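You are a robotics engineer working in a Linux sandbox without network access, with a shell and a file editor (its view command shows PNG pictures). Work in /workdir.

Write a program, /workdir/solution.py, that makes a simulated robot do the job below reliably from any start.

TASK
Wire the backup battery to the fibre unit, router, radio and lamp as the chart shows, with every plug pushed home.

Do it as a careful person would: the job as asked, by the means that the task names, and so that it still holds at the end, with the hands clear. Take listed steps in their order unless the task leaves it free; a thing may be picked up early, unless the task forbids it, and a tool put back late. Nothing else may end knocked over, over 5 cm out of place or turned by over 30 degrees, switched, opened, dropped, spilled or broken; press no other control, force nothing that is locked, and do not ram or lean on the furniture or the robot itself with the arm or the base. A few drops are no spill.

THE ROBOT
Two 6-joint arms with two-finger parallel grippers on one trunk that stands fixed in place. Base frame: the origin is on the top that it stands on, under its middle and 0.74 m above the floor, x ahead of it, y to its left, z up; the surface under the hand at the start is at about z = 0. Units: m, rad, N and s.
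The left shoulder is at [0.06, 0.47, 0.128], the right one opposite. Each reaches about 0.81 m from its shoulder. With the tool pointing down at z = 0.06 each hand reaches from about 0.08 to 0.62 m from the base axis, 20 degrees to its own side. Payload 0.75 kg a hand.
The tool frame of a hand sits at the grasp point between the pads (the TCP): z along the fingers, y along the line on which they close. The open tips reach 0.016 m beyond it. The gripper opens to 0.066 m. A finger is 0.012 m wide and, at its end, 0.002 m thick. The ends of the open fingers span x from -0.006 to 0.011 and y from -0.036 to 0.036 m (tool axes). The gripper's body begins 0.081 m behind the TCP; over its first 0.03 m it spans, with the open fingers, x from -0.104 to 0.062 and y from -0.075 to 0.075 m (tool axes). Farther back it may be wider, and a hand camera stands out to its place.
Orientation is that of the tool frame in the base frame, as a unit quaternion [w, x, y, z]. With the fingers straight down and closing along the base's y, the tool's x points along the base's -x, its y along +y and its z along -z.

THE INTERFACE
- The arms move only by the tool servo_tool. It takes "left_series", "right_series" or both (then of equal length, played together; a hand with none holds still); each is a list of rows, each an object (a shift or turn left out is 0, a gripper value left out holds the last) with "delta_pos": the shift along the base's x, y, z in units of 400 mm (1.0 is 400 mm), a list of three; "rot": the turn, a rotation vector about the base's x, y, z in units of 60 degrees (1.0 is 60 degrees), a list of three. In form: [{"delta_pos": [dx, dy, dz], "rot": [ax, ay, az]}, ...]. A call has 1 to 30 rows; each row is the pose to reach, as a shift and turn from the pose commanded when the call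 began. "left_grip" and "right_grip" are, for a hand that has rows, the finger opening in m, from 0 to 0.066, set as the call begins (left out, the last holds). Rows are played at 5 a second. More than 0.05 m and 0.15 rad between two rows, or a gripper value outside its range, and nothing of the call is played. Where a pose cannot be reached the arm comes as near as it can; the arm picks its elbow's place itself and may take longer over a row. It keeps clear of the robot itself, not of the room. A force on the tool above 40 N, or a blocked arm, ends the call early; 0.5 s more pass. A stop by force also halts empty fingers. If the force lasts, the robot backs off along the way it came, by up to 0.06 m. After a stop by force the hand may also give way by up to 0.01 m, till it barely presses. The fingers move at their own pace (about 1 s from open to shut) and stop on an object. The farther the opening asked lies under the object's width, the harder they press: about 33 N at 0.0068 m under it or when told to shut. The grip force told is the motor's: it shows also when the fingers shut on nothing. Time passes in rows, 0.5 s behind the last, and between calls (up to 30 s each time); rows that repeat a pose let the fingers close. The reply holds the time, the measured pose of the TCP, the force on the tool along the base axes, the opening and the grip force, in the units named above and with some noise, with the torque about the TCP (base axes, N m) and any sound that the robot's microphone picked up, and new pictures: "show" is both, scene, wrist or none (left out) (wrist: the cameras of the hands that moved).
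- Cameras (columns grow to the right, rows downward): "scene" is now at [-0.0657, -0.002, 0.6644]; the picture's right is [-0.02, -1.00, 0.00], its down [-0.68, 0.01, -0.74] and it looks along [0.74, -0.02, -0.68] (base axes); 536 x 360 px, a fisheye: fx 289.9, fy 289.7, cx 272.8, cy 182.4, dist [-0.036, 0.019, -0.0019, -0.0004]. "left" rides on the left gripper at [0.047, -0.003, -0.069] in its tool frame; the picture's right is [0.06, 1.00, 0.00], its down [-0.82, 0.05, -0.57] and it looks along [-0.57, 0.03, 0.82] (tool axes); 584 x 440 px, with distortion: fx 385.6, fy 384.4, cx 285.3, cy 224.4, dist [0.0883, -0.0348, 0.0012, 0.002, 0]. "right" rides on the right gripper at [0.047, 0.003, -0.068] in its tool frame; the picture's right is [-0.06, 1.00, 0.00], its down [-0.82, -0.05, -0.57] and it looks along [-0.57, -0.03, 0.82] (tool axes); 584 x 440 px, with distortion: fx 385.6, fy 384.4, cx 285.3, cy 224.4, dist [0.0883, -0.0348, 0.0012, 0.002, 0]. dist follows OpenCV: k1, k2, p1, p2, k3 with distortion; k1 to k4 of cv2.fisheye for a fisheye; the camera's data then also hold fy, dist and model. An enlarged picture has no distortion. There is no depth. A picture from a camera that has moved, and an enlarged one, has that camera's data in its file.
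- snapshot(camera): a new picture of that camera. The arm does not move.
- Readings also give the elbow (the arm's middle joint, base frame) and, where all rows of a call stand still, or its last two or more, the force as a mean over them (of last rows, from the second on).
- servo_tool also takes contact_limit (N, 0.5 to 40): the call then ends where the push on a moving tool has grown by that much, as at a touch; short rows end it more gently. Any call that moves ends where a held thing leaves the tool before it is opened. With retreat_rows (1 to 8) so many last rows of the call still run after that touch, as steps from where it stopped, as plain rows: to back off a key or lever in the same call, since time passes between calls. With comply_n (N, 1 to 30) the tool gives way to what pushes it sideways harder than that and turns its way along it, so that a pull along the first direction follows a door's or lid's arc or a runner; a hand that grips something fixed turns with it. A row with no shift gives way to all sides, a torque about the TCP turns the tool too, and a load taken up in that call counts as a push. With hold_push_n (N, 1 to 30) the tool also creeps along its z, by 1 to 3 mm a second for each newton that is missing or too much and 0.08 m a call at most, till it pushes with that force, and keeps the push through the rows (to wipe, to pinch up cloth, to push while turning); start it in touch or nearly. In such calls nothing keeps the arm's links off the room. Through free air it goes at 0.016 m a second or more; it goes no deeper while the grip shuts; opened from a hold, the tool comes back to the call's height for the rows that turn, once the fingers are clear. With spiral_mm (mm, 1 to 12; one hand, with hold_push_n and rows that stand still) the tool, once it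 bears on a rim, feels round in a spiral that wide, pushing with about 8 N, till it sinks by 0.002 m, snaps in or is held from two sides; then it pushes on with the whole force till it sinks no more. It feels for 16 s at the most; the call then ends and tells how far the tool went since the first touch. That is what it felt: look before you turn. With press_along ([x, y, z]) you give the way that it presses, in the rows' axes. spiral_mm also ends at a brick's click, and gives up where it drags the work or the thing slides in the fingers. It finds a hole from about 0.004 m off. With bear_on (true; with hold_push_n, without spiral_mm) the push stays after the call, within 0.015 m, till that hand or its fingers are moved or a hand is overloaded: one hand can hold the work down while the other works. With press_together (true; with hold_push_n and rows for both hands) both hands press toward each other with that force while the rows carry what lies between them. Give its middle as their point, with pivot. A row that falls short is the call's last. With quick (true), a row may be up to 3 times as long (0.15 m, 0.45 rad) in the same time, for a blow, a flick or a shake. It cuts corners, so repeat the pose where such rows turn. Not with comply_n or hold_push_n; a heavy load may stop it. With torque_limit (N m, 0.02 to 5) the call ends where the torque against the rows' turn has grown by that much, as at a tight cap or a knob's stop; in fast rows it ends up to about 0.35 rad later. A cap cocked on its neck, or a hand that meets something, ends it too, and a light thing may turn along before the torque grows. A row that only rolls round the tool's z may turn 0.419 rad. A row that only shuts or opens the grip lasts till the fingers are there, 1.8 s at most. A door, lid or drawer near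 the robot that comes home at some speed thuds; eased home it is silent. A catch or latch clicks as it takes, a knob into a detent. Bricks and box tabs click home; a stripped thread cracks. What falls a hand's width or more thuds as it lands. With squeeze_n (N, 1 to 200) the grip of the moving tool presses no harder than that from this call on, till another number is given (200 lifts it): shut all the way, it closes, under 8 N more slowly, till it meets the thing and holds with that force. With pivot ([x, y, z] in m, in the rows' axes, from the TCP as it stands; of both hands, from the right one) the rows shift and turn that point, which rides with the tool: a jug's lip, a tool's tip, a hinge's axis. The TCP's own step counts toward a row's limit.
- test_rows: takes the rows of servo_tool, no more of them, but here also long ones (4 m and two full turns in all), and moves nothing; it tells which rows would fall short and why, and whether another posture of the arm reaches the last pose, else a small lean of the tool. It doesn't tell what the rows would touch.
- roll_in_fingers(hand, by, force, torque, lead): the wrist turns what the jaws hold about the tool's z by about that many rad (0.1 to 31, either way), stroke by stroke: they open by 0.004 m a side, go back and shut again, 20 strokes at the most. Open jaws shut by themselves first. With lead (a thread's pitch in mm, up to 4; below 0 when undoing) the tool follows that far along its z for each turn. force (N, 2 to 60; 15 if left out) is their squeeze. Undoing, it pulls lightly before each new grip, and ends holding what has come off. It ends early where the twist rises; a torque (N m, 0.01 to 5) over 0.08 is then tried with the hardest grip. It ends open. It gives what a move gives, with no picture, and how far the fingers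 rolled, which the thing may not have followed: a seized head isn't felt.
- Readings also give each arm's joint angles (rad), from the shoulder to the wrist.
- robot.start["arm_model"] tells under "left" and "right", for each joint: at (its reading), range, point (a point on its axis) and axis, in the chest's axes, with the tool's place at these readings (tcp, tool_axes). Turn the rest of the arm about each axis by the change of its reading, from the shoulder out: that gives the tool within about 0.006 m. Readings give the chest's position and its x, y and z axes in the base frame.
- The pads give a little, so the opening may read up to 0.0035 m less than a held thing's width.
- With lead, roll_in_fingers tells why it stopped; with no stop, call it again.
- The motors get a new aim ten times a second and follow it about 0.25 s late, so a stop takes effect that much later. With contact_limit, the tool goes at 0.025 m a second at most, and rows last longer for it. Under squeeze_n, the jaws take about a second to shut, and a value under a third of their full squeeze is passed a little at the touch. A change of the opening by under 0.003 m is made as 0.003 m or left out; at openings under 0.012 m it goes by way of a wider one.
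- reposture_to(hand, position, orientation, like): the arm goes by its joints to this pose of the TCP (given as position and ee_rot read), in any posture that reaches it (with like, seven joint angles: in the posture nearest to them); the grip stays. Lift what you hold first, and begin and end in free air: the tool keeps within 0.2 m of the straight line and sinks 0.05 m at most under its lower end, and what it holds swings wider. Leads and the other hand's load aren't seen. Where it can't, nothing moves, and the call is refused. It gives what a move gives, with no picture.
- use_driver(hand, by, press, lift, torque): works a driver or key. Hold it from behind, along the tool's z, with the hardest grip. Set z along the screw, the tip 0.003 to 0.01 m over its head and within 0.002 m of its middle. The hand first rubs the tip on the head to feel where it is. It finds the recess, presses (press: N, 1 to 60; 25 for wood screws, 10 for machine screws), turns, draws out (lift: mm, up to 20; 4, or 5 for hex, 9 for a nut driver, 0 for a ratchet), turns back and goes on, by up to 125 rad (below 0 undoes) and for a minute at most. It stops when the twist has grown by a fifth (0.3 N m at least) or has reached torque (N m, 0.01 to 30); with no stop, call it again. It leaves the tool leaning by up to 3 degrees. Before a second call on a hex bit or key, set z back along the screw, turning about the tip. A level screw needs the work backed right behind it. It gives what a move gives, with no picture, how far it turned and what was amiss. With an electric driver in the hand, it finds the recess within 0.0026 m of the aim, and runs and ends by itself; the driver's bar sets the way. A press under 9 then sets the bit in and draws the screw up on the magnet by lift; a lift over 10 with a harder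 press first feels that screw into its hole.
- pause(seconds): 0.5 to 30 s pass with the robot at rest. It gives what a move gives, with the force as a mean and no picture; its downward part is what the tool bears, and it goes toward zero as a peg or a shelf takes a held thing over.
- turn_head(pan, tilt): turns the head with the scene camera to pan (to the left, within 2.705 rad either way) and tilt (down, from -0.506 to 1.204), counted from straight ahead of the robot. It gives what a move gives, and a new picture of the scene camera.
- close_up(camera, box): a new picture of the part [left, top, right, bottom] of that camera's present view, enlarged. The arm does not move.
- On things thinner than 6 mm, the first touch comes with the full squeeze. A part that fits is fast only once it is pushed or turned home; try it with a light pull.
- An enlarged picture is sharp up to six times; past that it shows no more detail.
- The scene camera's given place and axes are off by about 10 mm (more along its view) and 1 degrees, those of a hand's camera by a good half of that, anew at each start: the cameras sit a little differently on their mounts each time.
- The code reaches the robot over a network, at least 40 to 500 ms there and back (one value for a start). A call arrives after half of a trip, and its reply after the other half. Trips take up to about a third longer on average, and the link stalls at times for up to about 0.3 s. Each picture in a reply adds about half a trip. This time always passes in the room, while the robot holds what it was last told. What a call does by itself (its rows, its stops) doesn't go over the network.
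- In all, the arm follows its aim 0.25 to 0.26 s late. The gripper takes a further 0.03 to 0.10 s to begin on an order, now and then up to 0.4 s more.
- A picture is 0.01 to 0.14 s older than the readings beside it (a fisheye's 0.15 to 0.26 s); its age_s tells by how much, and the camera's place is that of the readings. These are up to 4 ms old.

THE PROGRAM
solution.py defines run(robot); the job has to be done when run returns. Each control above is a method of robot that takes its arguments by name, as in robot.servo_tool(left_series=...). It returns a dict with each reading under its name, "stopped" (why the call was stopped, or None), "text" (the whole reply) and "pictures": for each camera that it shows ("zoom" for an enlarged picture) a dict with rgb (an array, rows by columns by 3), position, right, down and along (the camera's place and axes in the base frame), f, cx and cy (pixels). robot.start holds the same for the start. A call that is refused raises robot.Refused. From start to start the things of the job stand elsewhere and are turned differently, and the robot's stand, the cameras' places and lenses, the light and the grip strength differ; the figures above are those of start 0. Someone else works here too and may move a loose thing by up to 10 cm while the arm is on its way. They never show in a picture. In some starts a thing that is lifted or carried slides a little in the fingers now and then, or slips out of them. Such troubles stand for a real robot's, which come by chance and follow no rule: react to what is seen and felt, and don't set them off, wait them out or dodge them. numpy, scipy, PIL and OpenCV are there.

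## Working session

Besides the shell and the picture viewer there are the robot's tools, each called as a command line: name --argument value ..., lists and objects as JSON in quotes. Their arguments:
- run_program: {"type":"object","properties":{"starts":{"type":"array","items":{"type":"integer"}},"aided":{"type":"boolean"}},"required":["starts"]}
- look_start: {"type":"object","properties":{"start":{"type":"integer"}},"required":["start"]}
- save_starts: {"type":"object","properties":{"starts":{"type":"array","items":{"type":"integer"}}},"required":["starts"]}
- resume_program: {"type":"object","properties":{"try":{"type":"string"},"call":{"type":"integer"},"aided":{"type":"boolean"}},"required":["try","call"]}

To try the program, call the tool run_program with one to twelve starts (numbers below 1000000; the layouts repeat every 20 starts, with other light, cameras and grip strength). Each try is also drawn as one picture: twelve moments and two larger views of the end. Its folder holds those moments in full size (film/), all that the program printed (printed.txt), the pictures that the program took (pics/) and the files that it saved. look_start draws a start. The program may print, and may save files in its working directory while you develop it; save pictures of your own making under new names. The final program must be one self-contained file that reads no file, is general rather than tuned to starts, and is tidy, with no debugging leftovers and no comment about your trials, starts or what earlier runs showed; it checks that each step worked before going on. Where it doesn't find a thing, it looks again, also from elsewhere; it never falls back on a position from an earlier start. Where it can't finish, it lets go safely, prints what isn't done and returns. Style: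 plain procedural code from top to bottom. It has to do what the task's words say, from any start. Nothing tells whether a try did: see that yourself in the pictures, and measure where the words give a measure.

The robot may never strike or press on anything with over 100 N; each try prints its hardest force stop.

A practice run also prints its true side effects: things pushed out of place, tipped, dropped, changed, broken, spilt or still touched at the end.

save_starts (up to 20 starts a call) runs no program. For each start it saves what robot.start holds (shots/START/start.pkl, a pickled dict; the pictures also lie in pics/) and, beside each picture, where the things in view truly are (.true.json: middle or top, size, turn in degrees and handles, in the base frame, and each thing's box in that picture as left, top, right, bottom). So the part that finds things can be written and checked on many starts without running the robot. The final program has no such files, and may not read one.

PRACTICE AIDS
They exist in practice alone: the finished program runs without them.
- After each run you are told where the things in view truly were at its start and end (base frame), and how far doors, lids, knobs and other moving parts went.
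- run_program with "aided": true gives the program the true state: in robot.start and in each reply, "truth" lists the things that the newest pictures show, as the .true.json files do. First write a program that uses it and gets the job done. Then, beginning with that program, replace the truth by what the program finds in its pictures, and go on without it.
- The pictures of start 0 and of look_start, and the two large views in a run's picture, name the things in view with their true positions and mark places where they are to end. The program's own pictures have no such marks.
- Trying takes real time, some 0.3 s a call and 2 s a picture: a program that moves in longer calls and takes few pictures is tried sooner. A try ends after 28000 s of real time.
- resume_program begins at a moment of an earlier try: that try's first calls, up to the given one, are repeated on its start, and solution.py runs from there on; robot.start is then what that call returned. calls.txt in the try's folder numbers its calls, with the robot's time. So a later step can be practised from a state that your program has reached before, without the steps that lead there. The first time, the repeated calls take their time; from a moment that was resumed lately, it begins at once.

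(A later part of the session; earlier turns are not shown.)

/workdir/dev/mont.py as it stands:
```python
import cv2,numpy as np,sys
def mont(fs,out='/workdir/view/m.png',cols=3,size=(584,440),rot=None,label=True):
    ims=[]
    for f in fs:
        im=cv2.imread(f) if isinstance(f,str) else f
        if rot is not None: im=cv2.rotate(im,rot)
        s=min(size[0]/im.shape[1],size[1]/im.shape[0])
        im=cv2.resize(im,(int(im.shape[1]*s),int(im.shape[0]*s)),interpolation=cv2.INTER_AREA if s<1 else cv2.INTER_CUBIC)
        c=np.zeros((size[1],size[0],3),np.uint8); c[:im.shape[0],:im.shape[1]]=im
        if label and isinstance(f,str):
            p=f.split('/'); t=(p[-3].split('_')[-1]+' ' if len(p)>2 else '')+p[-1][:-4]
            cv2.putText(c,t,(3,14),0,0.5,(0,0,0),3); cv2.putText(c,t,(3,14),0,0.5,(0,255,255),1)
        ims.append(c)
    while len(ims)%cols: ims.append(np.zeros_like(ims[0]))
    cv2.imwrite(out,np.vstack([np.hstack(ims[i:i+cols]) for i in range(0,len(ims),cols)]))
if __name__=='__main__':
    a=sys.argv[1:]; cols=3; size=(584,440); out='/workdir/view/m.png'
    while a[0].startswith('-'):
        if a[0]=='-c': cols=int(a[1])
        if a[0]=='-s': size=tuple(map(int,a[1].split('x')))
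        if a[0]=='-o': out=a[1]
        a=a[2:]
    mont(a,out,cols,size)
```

run_program --starts '[40,41,42,43,44,45,46,47,48,49]' --aided true

```text
start 40: the program ran to its end; ended at 1610 s after 997 calls; force stops 3, the hardest at 40 N; side effects: none; picture: runs/043_start40/film.png
truly, at the start (base frame, m): yellow lead middle [0.447, -0.094, 0.003]; yellow round plug middle [0.478, 0.148, 0.006], turned 7.0 degrees; yellow round plug middle [0.386, -0.333, 0.006], turned 170.0 degrees; blue lead middle [0.4, -0.004, 0.004]; blue round plug middle [0.407, 0.242, 0.006], turned 3.0 degrees; blue round plug middle [0.424, -0.248, 0.006], turned -162.0 degrees; white lead middle [0.516, -0.017, 0.003]; white flat plug middle [0.485, -0.26, 0.005], turned 173.0 degrees; white small flat plug middle [0.548, 0.226, 0.005], turned -7.0 degrees; orange lead middle [0.457, 0.096, 0.003]; orange flat plug middle [0.377, -0.128, 0.005], turned 148.0 degrees; orange round plug middle [0.499, 0.335, 0.006], turned -14.0 degrees
truly, at the end (base frame, m): yellow lead middle [0.404, -0.255, 0.025]; yellow round plug middle [0.33, -0.096, 0.042], turned 89.0 degrees; yellow round plug middle [0.329, -0.37, 0.042], turned 90.0 degrees; blue lead middle [0.351, -0.16, 0.04]; blue round plug middle [0.329, -0.225, 0.042], turned 90.0 degrees; blue round plug middle [0.329, -0.045, 0.042], turned 89.0 degrees; white lead middle [0.446, 0.075, 0.015]; white flat plug middle [0.33, 0.005, 0.041], turned 90.0 degrees; orange lead middle [0.43, 0.165, 0.018]; orange flat plug middle [0.33, 0.055, 0.042], turned 89.0 degrees
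Setback: the yellow plug cannot be taken this way
Setback: the blue plug cannot be taken this way
Setback: the blue plug cannot be taken this way
Setback: the blue plug cannot be taken this way
Setback: the blue plug cannot be taken this way
Setback: the blue plug cannot be taken this way
Setback: the blue plug cannot be taken this way
Setback: the orange plug cannot be taken this way
Setback: the white plug cannot be taken this way
Setback: the blue plug cannot be taken this way
Setback: the blue plug cannot be taken this way
Setback: the blue plug cannot be taken this way
Setback: the blue plug cannot be taken this way
Setback: the blue plug cannot be taken this way
Setback: the blue plug cannot be taken this way
Setback: the blue plug cannot be taken this way
All eight plugs are home.

start 41: the program ran to its end; ended at 2066 s after 1265 calls; force stops 1, the hardest at 40 N; side effects: none; picture: runs/043_start41/film.png
truly, at the start (base frame, m): yellow lead middle [0.362, 0.115, 0.003]; yellow round plug middle [0.373, 0.361, 0.006], turned -2.0 degrees; yellow round plug middle [0.352, -0.13, 0.006], turned 178.0 degrees; blue lead middle [0.425, 0.135, 0.003]; blue round plug middle [0.458, 0.378, 0.006], turned -8.0 degrees; blue round plug middle [0.391, -0.109, 0.006], turned 172.0 degrees; white lead middle [0.482, 0.179, 0.003]; white flat plug middle [0.423, -0.055, 0.005], turned 164.0 degrees; white small flat plug middle [0.516, 0.419, 0.005], turned -9.0 degrees; orange lead middle [0.442, -0.065, 0.004]; orange flat plug middle [0.477, -0.303, 0.005], turned -179.0 degrees; orange round plug middle [0.367, 0.168, 0.006], turned 20.0 degrees
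truly, at the end (base frame, m): yellow lead middle [0.436, -0.167, 0.015]; yellow round plug middle [0.33, -0.045, 0.041], turned 89.0 degrees; yellow round plug middle [0.329, -0.32, 0.042], turned 89.0 degrees; blue lead middle [0.386, -0.02, 0.04]; blue round plug middle [0.33, 0.006, 0.042], turned 92.0 degrees; blue round plug middle [0.33, -0.174, 0.042], turned 91.0 degrees; white lead middle [0.442, 0.113, 0.026]; white flat plug middle [0.33, 0.056, 0.042], turned 94.0 degrees; white small flat plug middle [0.331, 0.23, 0.043], turned 90.0 degrees; orange lead middle [0.375, 0.184, 0.027]; orange flat plug middle [0.33, 0.104, 0.042], turned 87.0 degrees
Setback: the blue plug cannot be taken this way
Setback: the orange plug cannot be taken this way
Setback: the orange plug cannot be taken this way
Setback: the orange plug cannot be taken this way
Setback: the blue plug is no longer where it was
Setback: the right arm stopped: stopped in row 13 (right hand): the arm was blocked; the commanded pose is now the measured one
Setback: the right arm stopped: stopped in row 10 (right hand): the arm was blocked; the commanded pose is now the measured one
Setback: the fingers missed the white plug
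Setback: the white plug cannot be taken this way
Setback: the white plug cannot be taken this way
Setback: the white plug cannot be taken this way
Setback: the white plug cannot be taken this way
Setback: the left arm stopped: stopped in row 14 (left hand): the arm was blocked; the commanded pose is now the measured one
Setback: the left arm stopped: stopped in row 11 (left hand): the arm was blocked; the commanded pose is now the measured one
Setback: the left arm stopped: stopped in row 11 (left hand): the arm was blocked; the commanded pose is now the measured one
Setback: the white plug cannot be taken this way
Setback: the white plug cannot be taken this way
Setback: the white plug cannot be taken this way
Setback: the white plug cannot be taken this way
All eight plugs are home.

start 42: the program ran to its end; ended at 2387 s after 1325 calls; force stops 2, the hardest at 40 N; side effects: none; picture: runs/043_start42/film.png
truly, at the start (base frame, m): yellow lead middle [0.389, -0.006, 0.003]; yellow round plug middle [0.445, 0.232, 0.006], turned -14.0 degrees; yellow round plug middle [0.351, -0.249, 0.006], turned 171.0 degrees; blue lead middle [0.4, 0.02, 0.004]; blue round plug middle [0.356, 0.257, 0.006], turned 7.0 degrees; blue round plug middle [0.385, -0.208, 0.006], turned 152.0 degrees; white lead middle [0.56, -0.055, 0.003]; white flat plug middle [0.547, -0.301, 0.005], turned 177.0 degrees; white small flat plug middle [0.573, 0.189, 0.005], turned -3.0 degrees; orange lead middle [0.471, -0.139, 0.003]; orange flat plug middle [0.496, -0.379, 0.005], turned 180.0 degrees; orange round plug middle [0.478, 0.097, 0.006], turned -14.0 degrees
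truly, at the end (base frame, m): yellow lead middle [0.416, -0.246, 0.015]; yellow round plug middle [0.33, -0.145, 0.041], turned 90.0 degrees; yellow round plug middle [0.329, -0.42, 0.042], turned 90.0 degrees; blue lead middle [0.402, -0.148, 0.036]; blue round plug middle [0.329, -0.275, 0.042], turned 90.0 degrees; blue round plug middle [0.33, -0.096, 0.042], turned 88.0 degrees; white lead middle [0.411, -0.01, 0.025]; white flat plug middle [0.331, -0.047, 0.042], turned 85.0 degrees; white small flat plug middle [0.331, 0.13, 0.043], turned 90.0 degrees; orange lead middle [0.381, 0.085, 0.02]; orange flat plug middle [0.33, 0.005, 0.043], turned 91.0 degrees
Setback: the blue plug cannot be taken this way
Setback: the blue plug cannot be taken this way
Setback: the blue plug cannot be taken this way
Setback: the blue plug cannot be taken this way
Setback: the blue plug cannot be taken this way
Setback: the blue plug cannot be taken this way
Setback: the blue plug cannot be taken this way
Setback: the orange plug sits badly in the fingers
Setback: the fingers missed the white plug
Setback: the white plug cannot be taken this way
Setback: the white plug is no longer where it was
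Setback: the white plug cannot be taken this way
Setback: the white plug cannot be taken this way
Setback: the white plug is no longer where it was
Setback: the white plug cannot be taken this way
Setback: the blue plug cannot be taken this way
Setback: the blue plug cannot be taken this way
Setback: the right arm stopped: stopped in row 8 (right hand): the force on the tool passed its limit at 40 N (the readings are from after the stop); the commanded pose is now the measured one
Setback: the right arm stopped: stopped in row 9 (right hand): the arm was blocked (hand on something outside); the commanded pose is now the measured one
Setback: the blue plug cannot be taken this way
Setback: the blue plug cannot be taken this way
Setback: the white plug is no longer where it was
All eight plugs are home.

start 43: the program ran to its end; ended at 1931 s after 1117 calls; force stops 2, the hardest at 40 N; side effects: none; picture: runs/043_start43/film.png
truly, at the start (base frame, m): yellow lead middle [0.427, -0.039, 0.003]; yellow round plug middle [0.381, 0.201, 0.006], turned 11.0 degrees; yellow round plug middle [0.477, -0.28, 0.007], turned -169.0 degrees; blue lead middle [0.526, 0.119, 0.003]; blue round plug middle [0.542, 0.364, 0.006], turned -5.0 degrees; blue round plug middle [0.504, -0.125, 0.006], turned 172.0 degrees; white lead middle [0.49, -0.087, 0.002]; white flat plug middle [0.428, -0.321, 0.005], turned 163.0 degrees; white small flat plug middle [0.576, 0.135, 0.005], turned -22.0 degrees; orange lead middle [0.448, 0.103, 0.003]; orange flat plug middle [0.468, -0.141, 0.005], turned -175.0 degrees; orange round plug middle [0.427, 0.348, 0.006], turned 5.0 degrees
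truly, at the end (base frame, m): yellow lead middle [0.438, -0.168, 0.018]; yellow round plug middle [0.33, -0.046, 0.042], turned 88.0 degrees; blue lead middle [0.454, -0.091, 0.019]; white lead middle [0.414, 0.124, 0.027]; white flat plug middle [0.33, 0.055, 0.042], turned 89.0 degrees; white small flat plug middle [0.331, 0.23, 0.043], turned 90.0 degrees; orange lead middle [0.431, 0.217, 0.018]; orange flat plug middle [0.33, 0.105, 0.042], turned 89.0 degrees
Setback: the blue plug cannot be taken this way
Setback: the white plug cannot be taken this way
Setback: the white plug does not find the hole of the radio
Setback: the white plug is no longer where it was
Setback: the fingers do not get down beside the white plug
Setback: the white plug is no longer where it was
All eight plugs are home.

start 44: the program ran to its end; ended at 2673 s after 1276 calls; force stops 2, the hardest at 40 N; side effects: none; picture: runs/043_start44/film.png
truly, at the start (base frame, m): yellow lead middle [0.344, 0.04, 0.004]; yellow round plug middle [0.351, 0.283, 0.006], turned -8.0 degrees; yellow round plug middle [0.315, -0.199, 0.006], turned 165.0 degrees; blue lead middle [0.494, 0.003, 0.003]; blue round plug middle [0.578, 0.229, 0.006], turned -31.0 degrees; blue round plug middle [0.458, -0.239, 0.006], turned 174.0 degrees; white lead middle [0.538, 0.033, 0.003]; white flat plug middle [0.523, -0.201, 0.005], turned 165.0 degrees; white small flat plug middle [0.531, 0.269, 0.005], turned -13.0 degrees; orange lead middle [0.336, 0.113, 0.003]; orange flat plug middle [0.378, -0.128, 0.006], turned -160.0 degrees; orange round plug middle [0.324, 0.356, 0.006], turned -4.0 degrees
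truly, at the end (base frame, m): yellow lead middle [0.374, -0.068, 0.03]; yellow round plug middle [0.28, -0.094, 0.042], turned 92.0 degrees; yellow round plug middle [0.318, -0.083, 0.006], turned 44.0 degrees; blue lead middle [0.461, -0.058, 0.021]; blue round plug middle [0.632, -0.119, -0.06], turned -170.0 degrees; blue round plug middle [0.28, -0.044, 0.042], turned 92.0 degrees; white lead middle [0.403, 0.098, 0.021]; white flat plug middle [0.282, 0.006, 0.043], turned 94.0 degrees; orange lead middle [0.339, 0.136, 0.041]; orange flat plug middle [0.281, 0.055, 0.041], turned 91.0 degrees; orange round plug middle [0.28, 0.326, 0.042], turned 91.0 degrees
Setback: the yellow plug cannot be taken this way
Setback: the blue plug cannot be taken this way
Setback: the blue plug cannot be taken this way
Setback: the fingers missed the blue plug
Setback: the blue plug cannot be taken this way
Setback: the blue plug cannot be taken this way
Setback: no loose orange plug is in sight
Setback: the white plug cannot be taken this way
Setback: the white plug cannot be taken this way
Setback: no loose blue plug is in sight
Setback: the right arm stopped: stopped in row 13 (right hand): the arm was blocked; the commanded pose is now the measured one
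Setback: the right arm stopped: stopped in row 13 (right hand): the arm was blocked; the commanded pose is now the measured one
Setback: the yellow plug cannot be taken this way
Setback: the fingers missed the yellow plug
Setback: the yellow plug cannot be taken this way
Setback: the yellow plug is no longer where it was
Setback: the yellow plug is no longer where it was
Setback: the yellow plug is no longer where it was
Setback: the right arm stopped: stopped in row 12 (right hand): the arm was blocked; the commanded pose is now the measured one
Setback: no loose white plug is in sight
Not done: the plugs of radio, lamp, router, fibre unit, 9 V, 12 V, USB A, USB B

start 45: the program ran to its end; ended at 1494 s after 926 calls; force stops 5, the hardest at 40 N; side effects: none; picture: runs/043_start45/film.png
truly, at the start (base frame, m): yellow lead middle [0.406, -0.082, 0.003]; yellow round plug middle [0.427, 0.163, 0.006], turned -6.0 degrees; yellow round plug middle [0.379, -0.325, 0.006], turned 175.0 degrees; blue lead middle [0.394, -0.098, 0.003]; blue round plug middle [0.341, 0.13, 0.006], turned -3.0 degrees; blue round plug middle [0.44, -0.325, 0.006], turned 173.0 degrees; white lead middle [0.485, 0.011, 0.003]; white flat plug middle [0.498, -0.235, 0.005], turned -177.0 degrees; white small flat plug middle [0.471, 0.254, 0.005], turned 3.0 degrees; orange lead middle [0.36, 0.006, 0.003]; orange flat plug middle [0.332, -0.239, 0.005], turned 176.0 degrees; orange round plug middle [0.361, 0.251, 0.006], turned 10.0 degrees
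truly, at the end (base frame, m): yellow lead middle [0.435, -0.265, 0.018]; yellow round plug middle [0.329, -0.145, 0.042], turned 88.0 degrees; yellow round plug middle [0.329, -0.42, 0.042], turned 90.0 degrees; blue lead middle [0.448, -0.161, 0.023]; blue round plug middle [0.329, -0.095, 0.042], turned -90.0 degrees; white lead middle [0.452, 0.03, 0.018]; white flat plug middle [0.33, -0.046, 0.042], turned 88.0 degrees; white small flat plug middle [0.331, 0.131, 0.042], turned 92.0 degrees; orange lead middle [0.437, 0.125, 0.021]; orange flat plug middle [0.33, 0.004, 0.042], turned -92.0 degrees; orange round plug middle [0.33, 0.276, 0.043], turned -88.0 degrees
Setback: the yellow plug cannot be taken this way
Setback: the yellow plug cannot be taken this way
Setback: the blue plug cannot be taken this way
Setback: the blue plug cannot be taken this way
Setback: the blue plug cannot be taken this way
Setback: the blue plug cannot be taken this way
All eight plugs are home.

start 46: the program ran to its end; ended at 1158 s after 749 calls; force stops 1, the hardest at 40 N; side effects: none; picture: runs/043_start46/film.png
truly, at the start (base frame, m): yellow lead middle [0.392, -0.022, 0.003]; yellow round plug middle [0.417, 0.222, 0.007], turned -1.0 degrees; yellow round plug middle [0.364, -0.267, 0.006], turned 174.0 degrees; blue lead middle [0.468, -0.048, 0.003]; blue round plug middle [0.494, 0.196, 0.006], turned -6.0 degrees; white lead middle [0.55, 0.086, 0.003]; white flat plug middle [0.565, -0.159, 0.005], turned -176.0 degrees; white small flat plug middle [0.536, 0.33, 0.005], turned 4.0 degrees; orange lead middle [0.414, 0.138, 0.003]; orange flat plug middle [0.444, -0.105, 0.005], turned -173.0 degrees; orange round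 plug middle [0.384, 0.382, 0.006], turned 7.0 degrees
truly, at the end (base frame, m): yellow lead middle [0.434, -0.166, 0.019]; yellow round plug middle [0.329, -0.32, 0.042], turned 90.0 degrees; blue lead middle [0.449, -0.105, 0.017]; white lead middle [0.451, 0.126, 0.02]; white small flat plug middle [0.331, 0.23, 0.042], turned 91.0 degrees; orange lead middle [0.427, 0.215, 0.018]; orange flat plug middle [0.33, 0.105, 0.042], turned 89.0 degrees; orange round plug middle [0.329, 0.375, 0.042], turned 90.0 degrees
Setback: the left arm stopped: stopped in row 9 (left hand): the held thing left the tool; the commanded pose is now the measured one
Setback: the blue plug cannot be taken this way
Setback: the blue plug cannot be taken this way
All eight plugs are home.

start 47: the program ran to its end; ended at 1268 s after 858 calls; force stops 2, the hardest at 40 N; side effects: none; picture: runs/043_start47/film.png
truly, at the start (base frame, m): yellow lead middle [0.418, -0.036, 0.003]; yellow round plug middle [0.376, 0.206, 0.006], turned 13.0 degrees; yellow round plug middle [0.455, -0.279, 0.006], turned -171.0 degrees; blue lead middle [0.478, 0.002, 0.003]; blue round plug middle [0.387, 0.231, 0.006], turned 31.0 degrees; blue round plug middle [0.54, -0.235, 0.006], turned -166.0 degrees; white lead middle [0.562, 0.078, 0.003]; white flat plug middle [0.559, -0.167, 0.005], turned 179.0 degrees; white small flat plug middle [0.566, 0.322, 0.005], turned -1.0 degrees; orange lead middle [0.452, 0.184, 0.003]; orange flat plug middle [0.496, -0.058, 0.006], turned -169.0 degrees; orange round plug middle [0.405, 0.425, 0.006], turned 11.0 degrees
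truly, at the end (base frame, m): yellow lead middle [0.438, -0.169, 0.018]; yellow round plug middle [0.33, -0.046, 0.042], turned 88.0 degrees; blue lead middle [0.453, -0.075, 0.023]; white lead middle [0.445, 0.113, 0.019]; white small flat plug middle [0.331, 0.23, 0.043], turned 91.0 degrees; orange lead middle [0.429, 0.214, 0.017]; orange flat plug middle [0.33, 0.105, 0.042], turned 90.0 degrees; orange round plug middle [0.329, 0.375, 0.042], turned 90.0 degrees
Setback: the blue plug cannot be taken this way
Setback: the blue plug cannot be taken this way
Setback: the blue plug cannot be taken this way
Setback: the white plug cannot be taken this way
Setback: the white plug cannot be taken this way
Setback: the white plug cannot be taken this way
All eight plugs are home.

start 48: the program ran to its end; ended at 1100 s after 718 calls; force stops 0; side effects: none; picture: runs/043_start48/film.png
truly, at the start (base frame, m): yellow lead middle [0.359, -0.054, 0.003]; yellow round plug middle [0.369, 0.192, 0.006], turned -2.0 degrees; yellow round plug middle [0.35, -0.3, 0.006], turned 178.0 degrees; blue lead middle [0.409, -0.092, 0.003]; blue round plug middle [0.426, 0.153, 0.006], turned -4.0 degrees; blue round plug middle [0.392, -0.337, 0.006], turned 176.0 degrees; white lead middle [0.488, -0.021, 0.003]; white flat plug middle [0.534, -0.261, 0.005], turned -168.0 degrees; white small flat plug middle [0.435, 0.216, 0.005], turned 8.0 degrees; orange lead middle [0.497, 0.161, 0.003]; orange flat plug middle [0.422, -0.06, 0.005], turned 155.0 degrees; orange round plug middle [0.489, 0.401, 0.006], turned 9.0 degrees
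truly, at the end (base frame, m): yellow lead middle [0.424, -0.172, 0.023]; blue lead middle [0.452, -0.098, 0.018]; blue round plug middle [0.33, 0.004, 0.042], turned 88.0 degrees; white lead middle [0.449, 0.121, 0.019]; white flat plug middle [0.33, 0.055, 0.042], turned 89.0 degrees; orange lead middle [0.404, 0.198, 0.02]; orange flat plug middle [0.33, 0.106, 0.042], turned 92.0 degrees; orange round plug middle [0.329, 0.375, 0.042], turned 90.0 degrees
Setback: the white plug cannot be taken this way
Setback: the white plug cannot be taken this way
Setback: the white plug cannot be taken this way
All eight plugs are home.

start 49: the program ran to its end; ended at 2209 s after 1205 calls; force stops 0; side effects: none; picture: runs/043_start49/film.png
truly, at the start (base frame, m): yellow lead middle [0.358, -0.08, 0.003]; yellow round plug middle [0.368, 0.166, 0.006], turned -2.0 degrees; yellow round plug middle [0.348, -0.325, 0.006], turned 178.0 degrees; blue lead middle [0.393, 0.135, 0.003]; blue round plug middle [0.433, 0.377, 0.006], turned -9.0 degrees; blue round plug middle [0.35, -0.107, 0.006], turned 168.0 degrees; white lead middle [0.463, 0.078, 0.003]; white flat plug middle [0.574, -0.139, 0.005], turned -151.0 degrees; white small flat plug middle [0.393, 0.305, 0.006], turned 13.0 degrees; orange lead middle [0.464, -0.026, 0.003]; orange flat plug middle [0.493, -0.27, 0.005], turned -174.0 degrees; orange round plug middle [0.43, 0.217, 0.006], turned 12.0 degrees
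truly, at the end (base frame, m): yellow lead middle [0.433, -0.174, 0.016]; yellow round plug middle [0.329, -0.045, 0.042], turned 90.0 degrees; blue lead middle [0.44, -0.057, 0.026]; blue round plug middle [0.329, 0.005, 0.042], turned 92.0 degrees; white lead middle [0.425, 0.119, 0.02]; white flat plug middle [0.33, 0.055, 0.043], turned 90.0 degrees; orange lead middle [0.429, 0.22, 0.024]; orange flat plug middle [0.331, 0.106, 0.043], turned 93.0 degrees; orange round plug middle [0.329, 0.375, 0.042], turned 90.0 degrees
Setback: the yellow plug cannot be taken this way
Setback: the yellow plug cannot be taken this way
Setback: the yellow plug cannot be taken this way
Setback: the yellow plug cannot be taken this way
Setback: the yellow plug cannot be taken this way
Setback: the blue plug cannot be taken this way
Setback: the blue plug cannot be taken this way
Setback: the white plug sits badly in the fingers
Setback: the white plug is no longer where it was
Setback: the white plug is no longer where it was
Setback: the fingers do not get down beside the white plug
All eight plugs are home.
```

```bash
cd /workdir && cp -r src src_043 && cat dev/sm.sh dev/tr.sh; ls runs/043_start44; for s in 40 42 49; do echo == $s; grep -B1 "cannot be taken" runs/043_start$s/trace.txt | grep pick | cut -c1-200; done
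```

```text
#!/bin/bash
# short summary of a run's trace
for d in /workdir/runs/$1*; do echo "## $d"; grep -a "== connect\|SETBACK\| shift \| pick \| inspect \|behind end\|press stopped\|tip over$2" $d/trace.txt | sed -E "s/\{'hand': '(.)[a-z]*', 'facing': ([0-9]+), 'pitch': (-?[0-9]+), 'roll': (-?[0-9.]+)[^}]*\}/\1 f\2 p\3 r\4/; s/stopped in row.*\):/:/; s/(0\.[0-9]{3})[0-9]/\1/g" | cut -c1-130; done
#!/bin/bash
# tr.sh RUN colour : truth changes of one colour's plugs
grep -o "^[0-9]* \|$2 [a-z ]*\[[^;]*" /workdir/runs/$1*/truth.txt | tr '\n' ' ' | sed 's/ \([0-9]*\)  /\n\1 /g' | grep $2 | sed "s/$2 //g" | awk '{k=$0; sub(/^[0-9]* /,"",k); if(k!=p) print; p=k}'
calls.txt
film
film.png
job_1015.pkl
job_1031.pkl
job_1043.pkl
job_105.pkl
job_1053.pkl
job_1068.pkl
job_1082.pkl
job_1108.pkl
job_1118.pkl
job_1126.pkl
job_1129.pkl
job_1132.pkl
job_1145.pkl
job_1153.pkl
job_1156.pkl
job_1159.pkl
job_1230.pkl
job_1243.pkl
job_1251.pkl
job_1260.pkl
job_1268.pkl
job_139.pkl
job_142.pkl
job_145.pkl
job_148.pkl
job_151.pkl
job_155.pkl
job_182.pkl
job_205.pkl
job_214.pkl
job_231.pkl
job_245.pkl
job_255.pkl
job_275.pkl
job_309.pkl
job_312.pkl
job_315.pkl
job_318.pkl
job_321.pkl
job_325.pkl
job_368.pkl
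job_440.pkl
job_477.pkl
job_480.pkl
job_483.pkl
job_486.pkl
job_489.pkl
job_49.pkl
job_493.pkl
job_519.pkl
job_555.pkl
job_558.pkl
job_561.pkl
job_564.pkl
job_567.pkl
job_570.pkl
job_574.pkl
job_583.pkl
job_591.pkl
job_600.pkl
job_607.pkl
job_616.pkl
job_623.pkl
job_632.pkl
job_640.pkl
job_643.pkl
job_655.pkl
job_661.pkl
job_681.pkl
job_715.pkl
job_718.pkl
job_721.pkl
job_724.pkl
job_728.pkl
job_731.pkl
job_75.pkl
job_778.pkl
job_805.pkl
job_840.pkl
job_843.pkl
job_846.pkl
job_849.pkl
job_85.pkl
job_852.pkl
job_856.pkl
job_859.pkl
job_909.pkl
job_953.pkl
job_977.pkl
job_999.pkl
pics
printed.txt
servo.txt
solution.py
trace.txt
truth.txt
== 40
71 145 pick yellow round {'hand': 'right', 'facing': 180, 'pitch': 18, 'roll': 0, 'lean': 0, 'cost': np.float64(32.271056942043316)} [0.4391 -0.1638 0.002] 97.38 -0.005 [64 0] [20 0]
160 266 pick blue round {'hand': 'right', 'facing': 0, 'pitch': 0, 'roll': 0} [0.4867 -0.2327 0.007] 121.8 -0.005 [60 0] [12 0]
169 283 pick blue round {'hand': 'right', 'facing': 0, 'pitch': 0, 'roll': 0} [0.4853 -0.2324 0.006] -58.19 0.008 [0 57] [0 7]
178 300 pick blue round {'hand': 'right', 'facing': 0, 'pitch': 0, 'roll': 0} [0.4867 -0.2318 0.008] 121.8 -0.009 [44 0] [5 0]
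191 319 pick blue round {'hand': 'right', 'facing': 0, 'pitch': 0, 'roll': 0} [0.4864 -0.233 0.008] 121.8 -0.009 [54 0] [6 0]
197 326 pick blue round {'hand': 'right', 'facing': 180, 'pitch': 18, 'roll': 0, 'lean': 20, 'cost': np.float64(35.098769283240195)} [0.4825 -0.2335 0.003] -58.25 -0.005 [0 94] [0 34]
227 389 pick blue round {'hand': 'right', 'facing': 180, 'pitch': 18, 'roll': 0, 'lean': 20, 'cost': np.float64(35.098769283240195)} [0.4269 -0.028 0.007] 130.7 -0.005 [33 39] [11 12]
335 564 pick orange flat {'hand': 'left', 'facing': 180, 'pitch': 26, 'roll': 0, 'lean': 0, 'cost': np.float64(41.71926056570483)} [0.3857 0.1274 0.002] -113.2 -0.005 [59 0] [13 0]
445 736 pick white flat {'hand': 'left', 'facing': 180, 'pitch': 12, 'roll': -8, 'lean': 0, 'cost': np.float64(42.573837790341415)} [0.5069 0.059 0.006] -105.3 -0.005 [0 57] [0 6]
703 1120 pick blue round {'hand': 'left', 'facing': 0, 'pitch': 0, 'roll': -10} [0.5957 0.1829 0.009] -118.4 0.000 [0 0] [0 0]
718 1151 pick blue round {'hand': 'left', 'facing': 0, 'pitch': 0, 'roll': 10} [0.5939 0.182 0.008] 61.61 0.000 [0 0] [0 0]
757 1235 pick blue round {'hand': 'right', 'facing': 180, 'pitch': 18, 'roll': 10, 'lean': 0, 'cost': np.float64(28.892110682278595)} [0.4283 -0.026 0.000] 166.1 -0.005 [0 27] [0 25]
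766 1252 pick blue round {'hand': 'right', 'facing': 0, 'pitch': 0, 'roll': 0} [0.4288 -0.023 0.005] -14.26 0.008 [52 0] [34 0]
776 1273 pick blue round {'hand': 'right', 'facing': 180, 'pitch': 10, 'roll': 0} [0.4295 -0.022 0.009] 166.2 -0.005 [0 52] [0 35]
786 1294 pick blue round {'hand': 'right', 'facing': 0, 'pitch': 10, 'roll': 0} [0.4295 -0.022 0.009] -13.86 0.004 [53 0] [34 0]
796 1316 pick blue round {'hand': 'right', 'facing': 180, 'pitch': 10, 'roll': 0} [0.43 -0.022 0.009] 166.1 -0.005 [0 52] [0 34]
== 42
125 219 pick blue round {'hand': 'right', 'facing': 0, 'pitch': 0, 'roll': 0} [0.4322 -0.2347 0.007] 87.33 -0.009 [0 4] [0 0]
134 240 pick blue round {'hand': 'right', 'facing': 0, 'pitch': 0, 'roll': 0} [0.4332 -0.2342 0.006] -92.67 -0.009 [10 0] [10 0]
143 260 pick blue round {'hand': 'right', 'facing': 0, 'pitch': 0, 'roll': 0} [0.4319 -0.2352 0.007] 87.32 -0.009 [0 2] [0 0]
158 288 pick blue round {'hand': 'right', 'facing': 0, 'pitch': 0, 'roll': 0} [0.4316 -0.2347 0.006] 87.38 -0.009 [0 2] [0 0]
164 296 pick blue round {'hand': 'right', 'facing': 180, 'pitch': 18, 'roll': 0, 'lean': 0, 'cost': np.float64(32.644728538845904)} [0.4286 -0.2326 0.004] -91.97 -0.005 [51 0] [2 0]
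173 314 pick blue round {'hand': 'right', 'facing': 0, 'pitch': 0, 'roll': 0} [0.4314 -0.2352 0.007] 87.32 -0.009 [0 0] [0 0]
183 338 pick blue round {'hand': 'right', 'facing': 0, 'pitch': 0, 'roll': 0} [0.4332 -0.2346 0.006] -92.65 -0.009 [9 0] [9 0]
572 999 pick white small {'hand': 'left', 'facing': 180, 'pitch': 26, 'roll': 0, 'lean': 0, 'cost': np.float64(34.94601820074279)} [0.5224 0.1218 0.002] 157.5 0.000 [0 0] [0 0]
636 1139 pick white small {'hand': 'left', 'facing': 180, 'pitch': 26, 'roll': 0, 'lean': 0, 'cost': np.float64(34.94601820074279)} [0.4547 0.2112 0.015] 83.5 -0.005 [0 0] [0 0]
646 1164 pick white small {'hand': 'left', 'facing': 180, 'pitch': 0, 'roll': 0} [0.445 0.2099 0.009] -97.23 -0.009 [0 1] [0 1]
712 1313 pick white small {'hand': 'left', 'facing': 180, 'pitch': 26, 'roll': 0, 'lean': 0, 'cost': np.float64(34.94601820074279)} [0.4537 0.188 0.005] -91.52 -0.005 [0 15] [0 15]
841 1542 pick blue round {'hand': 'right', 'facing': 180, 'pitch': 14, 'roll': 0, 'lean': 0, 'cost': np.float64(30.178720628056716)} [0.3843 -0.062 0.007] 15.31 0.000 [0 0] [0 0]
850 1559 pick blue round {'hand': 'right', 'facing': 180, 'pitch': -20, 'roll': -10} [0.3829 -0.062 0.007] -164.1 0.000 [0 0] [0 0]
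904 1671 pick blue round {'hand': 'right', 'facing': 0, 'pitch': -10, 'roll': -10} [0.3974 -0.1233 0.009] 33.82 0.000 [0 0] [0 0]
914 1692 pick blue round {'hand': 'right', 'facing': 180, 'pitch': -20, 'roll': 0} [0.4015 -0.1241 0.010] -146.8 0.000 [0 0] [0 0]
== 49
72 156 pick yellow round {'hand': 'right', 'facing': 180, 'pitch': 18, 'roll': 0, 'lean': 10, 'cost': np.float64(34.805417782760415)} [0.4051 -0.1072 0.007] -63.96 0.000 [7 0] [7 0]
80 171 pick yellow round {'hand': 'right', 'facing': 0, 'pitch': 0, 'roll': 0} [0.4046 -0.1053 0.008] 116.7 -0.009 [0 0] [0 0]
89 192 pick yellow round {'hand': 'right', 'facing': 0, 'pitch': 0, 'roll': 0} [0.4045 -0.105 0.009] -63.33 0.008 [9 0] [9 0]
143 304 pick yellow round {'hand': 'right', 'facing': 180, 'pitch': 18, 'roll': 0, 'lean': 10, 'cost': np.float64(34.805417782760415)} [0.4472 -0.1218 0.008] 151.7 -0.005 [54 0] [13 0]
173 369 pick yellow round {'hand': 'right', 'facing': 180, 'pitch': 18, 'roll': 0, 'lean': 10, 'cost': np.float64(34.805417782760415)} [0.4021 -0.099 0.010] 121.8 -0.005 [0 13] [0 11]
256 495 pick blue round {'hand': 'right', 'facing': 0, 'pitch': 0, 'roll': 0} [0.4612 -0.2752 0.008] 145 0.000 [0 0] [0 0]
288 564 pick blue round {'hand': 'right', 'facing': 180, 'pitch': 18, 'roll': 0, 'lean': 20, 'cost': np.float64(38.00666237282394)} [0.4377 -0.038 0.009] 67.96 -0.005 [55 0] [15 0]
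```

View /workdir/runs/043_start44/film.png

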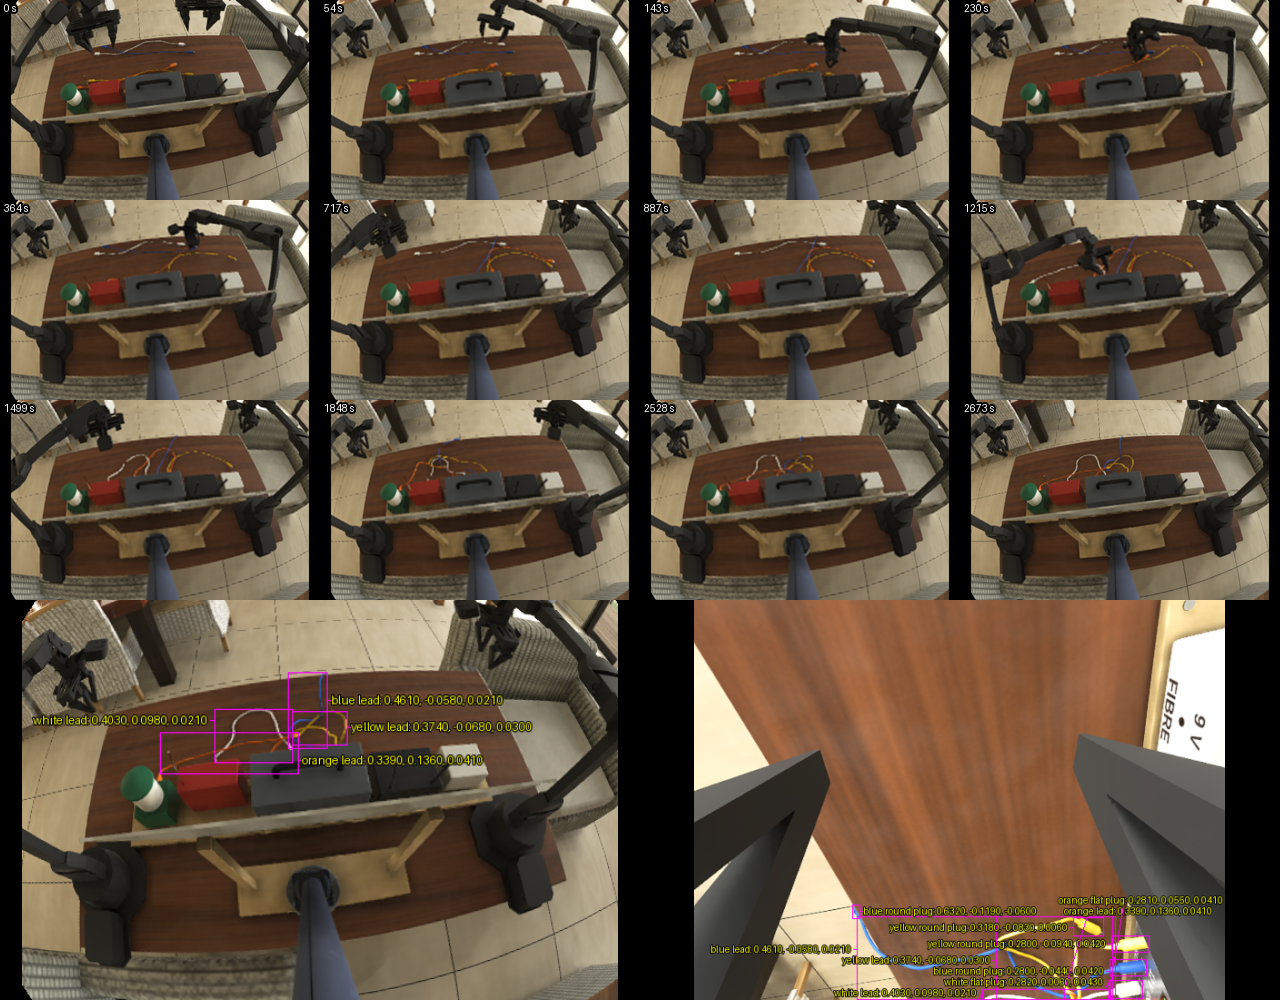

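```bash
cd /workdir && awk '$1>=150 && $1<=200' runs/043_start40/trace.txt | cut -c1-170; awk '$1>=755 && $1<=800' runs/043_start40/trace.txt | grep recog | cut -c1-170; cat dev/pc.py | head -40
```

```text
151 255 inspect 9 V {'hand': 'right', 'facing': 180, 'pitch': 18, 'roll': 0, 'lean': 10, 'cost': np.float64(33.525515666273044)} 0.9938 [11.12 1.358 -1.636] [0.001 -0.171
152 255  sight 0.9488 miss [11.11 -0.2456 -2.016] gap 0.7046 [0.004 -0.1707 -0.6223] at [319.1 -97.84 39.63] [-2.696 -2.298 0.5259] F [0.2 1.5 4.1]
154 259 look right -0.3241 [[0.4921 -0.2341 1.595]]
155 259 recognise blue round 1.48 0.9003 lead 1.48 [0.4904 -0.2363 0.017] bearing -59.12 tilt [-1.517 0.9563] 1
157 262 shift [0.4904 -0.2363 0.017] -59.12 to [0.4131 -0.4441 0.006] 170 {'hand': 'right', 'facing': 0, 'pitch': 0, 'roll': 0}
160 266 recognise blue round 1.297 0.9817 lead 1.297 [0.4867 -0.2327 0.007] bearing 121.8 tilt [4.019 -0.1652] 4
160 266 pick blue round {'hand': 'right', 'facing': 0, 'pitch': 0, 'roll': 0} [0.4867 -0.2327 0.007] 121.8 -0.005 [60 0] [12 0]
160 266 SETBACK the blue plug cannot be taken this way
165 274 shift [0.4867 -0.2327 0.007] 121.8 to [0.4131 -0.4441 0.006] 170 {'hand': 'right', 'facing': 0, 'pitch': 0, 'roll': 0}
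169 283 recognise blue round 1.381 0.9912 lead 1.381 [0.4853 -0.2324 0.006] bearing -58.19 tilt [-2.299 -0.3777] 4
169 283 pick blue round {'hand': 'right', 'facing': 0, 'pitch': 0, 'roll': 0} [0.4853 -0.2324 0.006] -58.19 0.008 [0 57] [0 7]
169 283 SETBACK the blue plug cannot be taken this way
175 296 shift [0.4853 -0.2324 0.006] -58.19 to [0.4131 -0.4441 0.006] 170 {'hand': 'right', 'facing': 0, 'pitch': 0, 'roll': 0}
178 300 recognise blue round 1.3 0.9873 lead 1.3 [0.4867 -0.2318 0.008] bearing 121.8 tilt [2.339 -0.050] 4
178 300 pick blue round {'hand': 'right', 'facing': 0, 'pitch': 0, 'roll': 0} [0.4867 -0.2318 0.008] 121.8 -0.009 [44 0] [5 0]
178 300 SETBACK the blue plug cannot be taken this way
181 304 == connect 12 V 304.5
183 308 look right -0.024 []
185 311 look right -0.1741 [[0.4951 -0.2361 1.6]]
186 311 recognise blue round 1.481 0.9912 lead 1.481 [0.493 -0.2308 0.017] bearing -58.64 tilt [-4.559 -1.811] 1
188 314 shift [0.493 -0.2308 0.017] -58.64 to [0.4131 -0.016 0.006] 145 {'hand': 'right', 'facing': 0, 'pitch': 0, 'roll': 0}
191 319 recognise blue round 1.296 0.9801 lead 1.296 [0.4864 -0.233 0.008] bearing 121.8 tilt [3.231 0.3929] 4
191 319 pick blue round {'hand': 'right', 'facing': 0, 'pitch': 0, 'roll': 0} [0.4864 -0.233 0.008] 121.8 -0.009 [54 0] [6 0]
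191 319 SETBACK the blue plug cannot be taken this way
194 324 == connect 12 V 324.1
197 326 recognise blue round 1.556 0.932 lead 1.556 [0.4825 -0.2335 0.003] bearing -58.25 tilt [-4.537 -2.05] 4
197 326 pick blue round {'hand': 'right', 'facing': 180, 'pitch': 18, 'roll': 0, 'lean': 20, 'cost': np.float64(35.098769283240195)} [0.4825 -0.2335 0.003] -58.25 -0.005 
197 326 SETBACK the blue plug cannot be taken this way
200 331 == connect 12 V 331.2
757 1235 recognise blue round 1.244 0.9808 lead 1.244 [0.4283 -0.026 0.000] bearing 166.1 tilt [-1.389 5.2] 4
766 1252 recognise blue round 1.262 0.9646 lead 1.262 [0.4288 -0.023 0.005] bearing -14.26 tilt [0.2953 0.6072] 4
776 1273 recognise blue round 1.579 0.9176 lead 1.579 [0.4295 -0.022 0.009] bearing 166.2 tilt [-2.145 0.7332] 4
786 1294 recognise blue round 1.257 0.9674 lead 1.257 [0.4295 -0.022 0.009] bearing -13.86 tilt [1.442 0.1662] 4
796 1316 recognise blue round 1.551 0.8992 lead 1.551 [0.43 -0.022 0.009] bearing 166.1 tilt [-2.654 1.127] 4
# pc.py [-c n] [-s WxH] RUN:call,call ...   montage by call number
import sys,os,cv2
sys.path.insert(0,'/workdir/dev')
from pv import listing
from mont import mont
a=sys.argv[1:]; cols=4; size=(438,330)
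while a[0].startswith('-'):
    if a[0]=='-c': cols=int(a[1])
    if a[0]=='-s': size=tuple(map(int,a[1].split('x')))
    a=a[2:]
ims=[]
for x in a:
    run,cs=x.split(':'); L=listing(run)
    for c in cs.split(','):
        if '-' in c: lo,hi=map(int,c.split('-')); sel=[l for l in L if lo<=l[1]<=hi]
        else: sel=[min(L,key=lambda l:abs(l[1]-int(c)))]
        for t,c,f in sel:
            im=cv2.resize(cv2.imread(f),size,interpolation=cv2.INTER_AREA); s='%s c%d'%(run,c)
            cv2.putText(im,s,(3,14),0,0.5,(0,0,0),3); cv2.putText(im,s,(3,14),0,0.5,(0,255,255),1); ims.append(im)
if os.path.exists('/workdir/view/m.png'): os.remove('/workdir/view/m.png')
mont(ims,cols=cols,size=size)
```

```bash
cd /workdir && python3 dev/pc.py -c 4 -s 400x300 043_start40:160,169,197,757,766,776 043_start42:125,134
```

```text
(no output)
```

View /workdir/view/m.png

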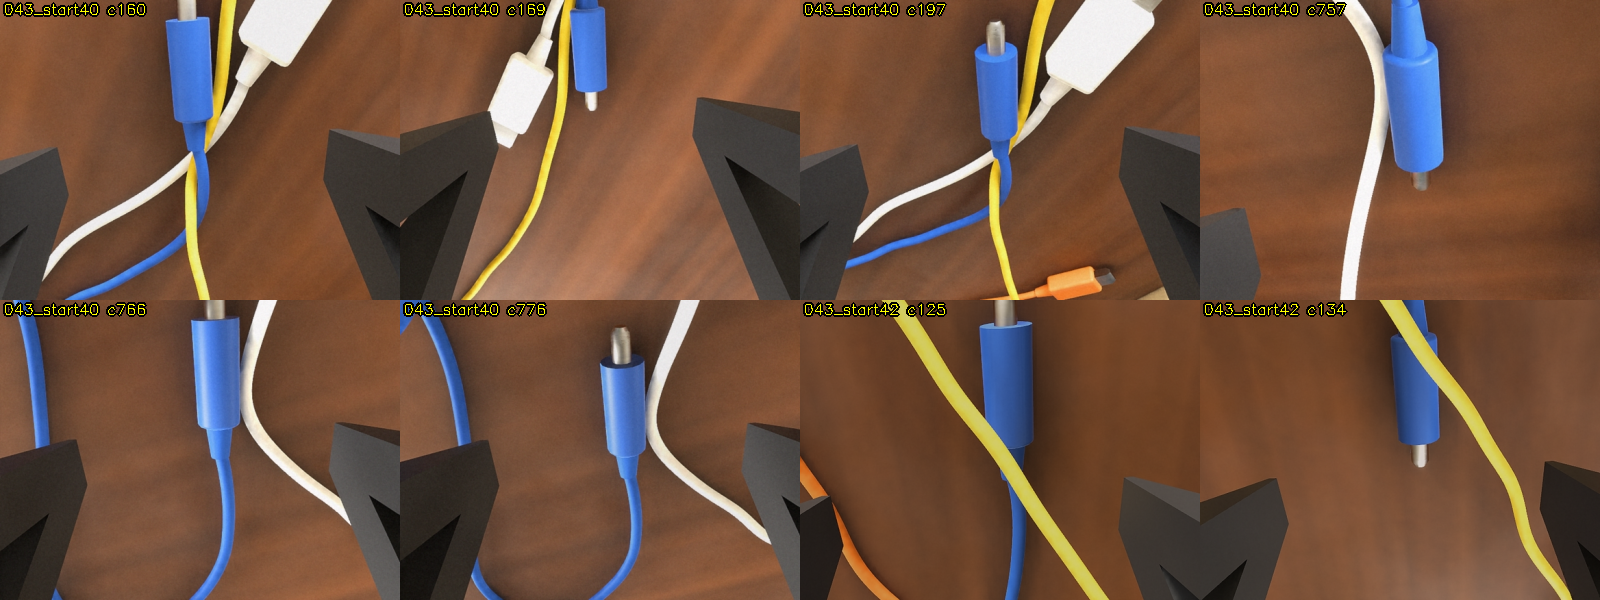

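```bash
cd /workdir && cat dev/pv.py; cat dev/off.py; cat dev/t35.py
```

```text
# pv.py RUN [-c n] [-s WxH] t0:t1 ... | t ...   -> montage of the program's pictures by robot time
import sys,glob,os,cv2,numpy as np
sys.path.insert(0,'/workdir/dev')
from mont import mont
def listing(run):
    d=glob.glob('/workdir/runs/%s*'%run)[0]
    fs=sorted([f for f in glob.glob(d+'/pics/*.png') if not os.path.basename(f).startswith('000_')],key=lambda f:int(os.path.basename(f).split('_')[0]))
    calls=[l.split() for l in open(d+'/calls.txt') if l.split()[-1] in('snapshot','close_up')]
    return [(float(c[1]),int(c[0]),f) for c,f in zip(calls[-len(fs):],fs)]
if __name__=='__main__':
    a=sys.argv[1:]; L=listing(a[0]); a=a[1:]; cols=4; size=(438,330)
    while a[0].startswith('-'):
        if a[0]=='-c': cols=int(a[1])
        if a[0]=='-s': size=tuple(map(int,a[1].split('x')))
        a=a[2:]
    sel=[]
    for x in a:
        if ':' in x:
            p=[float(v) for v in x.split(':')]; sel+=[l for l in L if p[0]<=l[0]<=p[1]][::int(p[2]) if len(p)>2 else 1]
        else: sel.append(min(L,key=lambda l:abs(l[0]-float(x))))
    ims=[]
    for t,c,f in sel:
        im=cv2.resize(cv2.imread(f),size,interpolation=cv2.INTER_AREA); s='%.1f c%d %s'%(t,c,os.path.basename(f)[:-4])
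        cv2.putText(im,s,(3,14),0,0.5,(0,0,0),3); cv2.putText(im,s,(3,14),0,0.5,(0,255,255),1); ims.append(im)
    if os.path.exists('/workdir/view/m.png'): os.remove('/workdir/view/m.png')
    mont(ims,cols=cols,size=size)
import glob,json,pickle,sys,numpy as np,cv2
exec(''.join(open(f).read() for f in sorted(glob.glob('/workdir/src/p*.py'))))
np.set_printoptions(precision=3,suppress=True,linewidth=200)
sys.path.insert(0,'/workdir/dev')
from mont import mont
def pic(f):
    d=json.load(open(f[:-4]+'.json')); d['rgb']=cv2.imread(f)[:,:,::-1].copy(); return d
def offjob(s):
    class R: start=pickle.load(open(f'/workdir/shots/{s%20}/start.pkl','rb'))
    return new_job(R)
def pics(run):
    hand=None
    for f in sorted(glob.glob(f'/workdir/runs/{run}/pics/*.png')):
        k=f.split('_')[-1][:-4]
        if k in('left','right'): hand=k
        if k!='scene' and '000_' not in f: yield f,hand,k
def show(ims,cols,size=(584,440)): mont([i[:,:,::-1].copy() for i in ims],cols=cols,size=size)
def draw(im,view,parts,place,axes,col=(0,255,0),covers=(),k=1):
    pts=outline(view,parts,place,axes,4.0,covers)[0]
    for u in project(view,pts): cv2.circle(im,tuple((np.round(((u+0.5)*k-0.5)*16)).astype(int)),12,col,-1,cv2.LINE_AA,4)
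    return im
ERR={(0,'left'):(-1,-2.1,-6.5),(0,'right'):(4.7,2.8,-6.7),(1,'left'):(-6.9,-2.5,6),(2,'left'):(2.4,-1.8,-6.7),(2,'right'):(-0.6,0.6,-2.3),(3,'left'):(4,-2.9,-8.6),(3,'right'):(11.2,3,-14.2),(4,'left'):(5.1,-.9,-5.8),(5,'left'):(-9.8,3,6.1),(6,'left'):(-.8,7.2,-.4),(6,'right'):(-.8,.4,-.4),(7,'left'):(-7.4,2.3,5.6),(7,'right'):(-3.1,-6.9,-2.2),(8,'left'):(-2.2,1.1,-4.2),(9,'left'):(2.4,-.3,-7.1),(9,'right'):(-4.8,4.1,5.9)}
def caljob(s):
    job=offjob(s)
    for h in HANDS: job.mount[h].error=np.array(ERR.get((s,h),(0,0,0)))/1000
    job.board=SimpleNamespace(place=np.array([0.3,0,0]),axes=np.eye(3))
    return job
PAL=np.array([[0,0,255],[255,255,0],[255,100,0],[255,255,255],[0,0,0]],np.uint8)
def trace(*a): print(*a)
def trace_state(*a,**k): pass
def trace_servo(*a,**k): pass
from pv import listing
def at(run,t): return pic(min(listing(run),key=lambda l:abs(l[0]-t))[2])

_camera_of=camera_of; _tool_pose=tool_pose
def camera_of(job,hand,picture):
    global tool_pose
    l,_,r=np.linalg.svd(np.c_[picture['right'], picture['down'], picture['along']]); ta=l@r@job.mount[hand].axes.T
    tool_pose=lambda j,h:(np.array(picture['position'])-ta@job.mount[hand].place,ta)
    v=_camera_of(job,hand,picture); tool_pose=_tool_pose
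    return v
exec(open('/workdir/dev/off.py').read())
import re
for run in ['042_start22','042_start25','034_start2','034_start5','042_start20']:
    run='/workdir/runs/'+run
    fs=sorted(glob.glob(run+'/job_*.pkl'),key=lambda f:int(re.findall(r'job_(\d+)',f)[0]))
    d,kw=pickle.load(open(fs[0],'rb')); job=SimpleNamespace(**d)
    s=job.sockets['USB A' if '20' in run[-3:] else 'USB B']
    for hand in HANDS:
        out=[]
        for p in (8,10,12,14,16,18):
            g=SimpleNamespace(hand=hand,facing=180,pitch=p,roll=0,lean=0)
            poses=[push_pose(job,s,g,gap) for gap in (-0.009,0.005)]
            out.append('%d: %.0f/%.0f'%(p,1000*np.linalg.norm(wrist_offset(hand,*poses[1])),1000*min(clearance(job,hand,*q) for q in poses)))
        print(run[-11:],hand,np.degrees(turn_vector(job.tilt[hand])).round(1),' | '.join(out))
```

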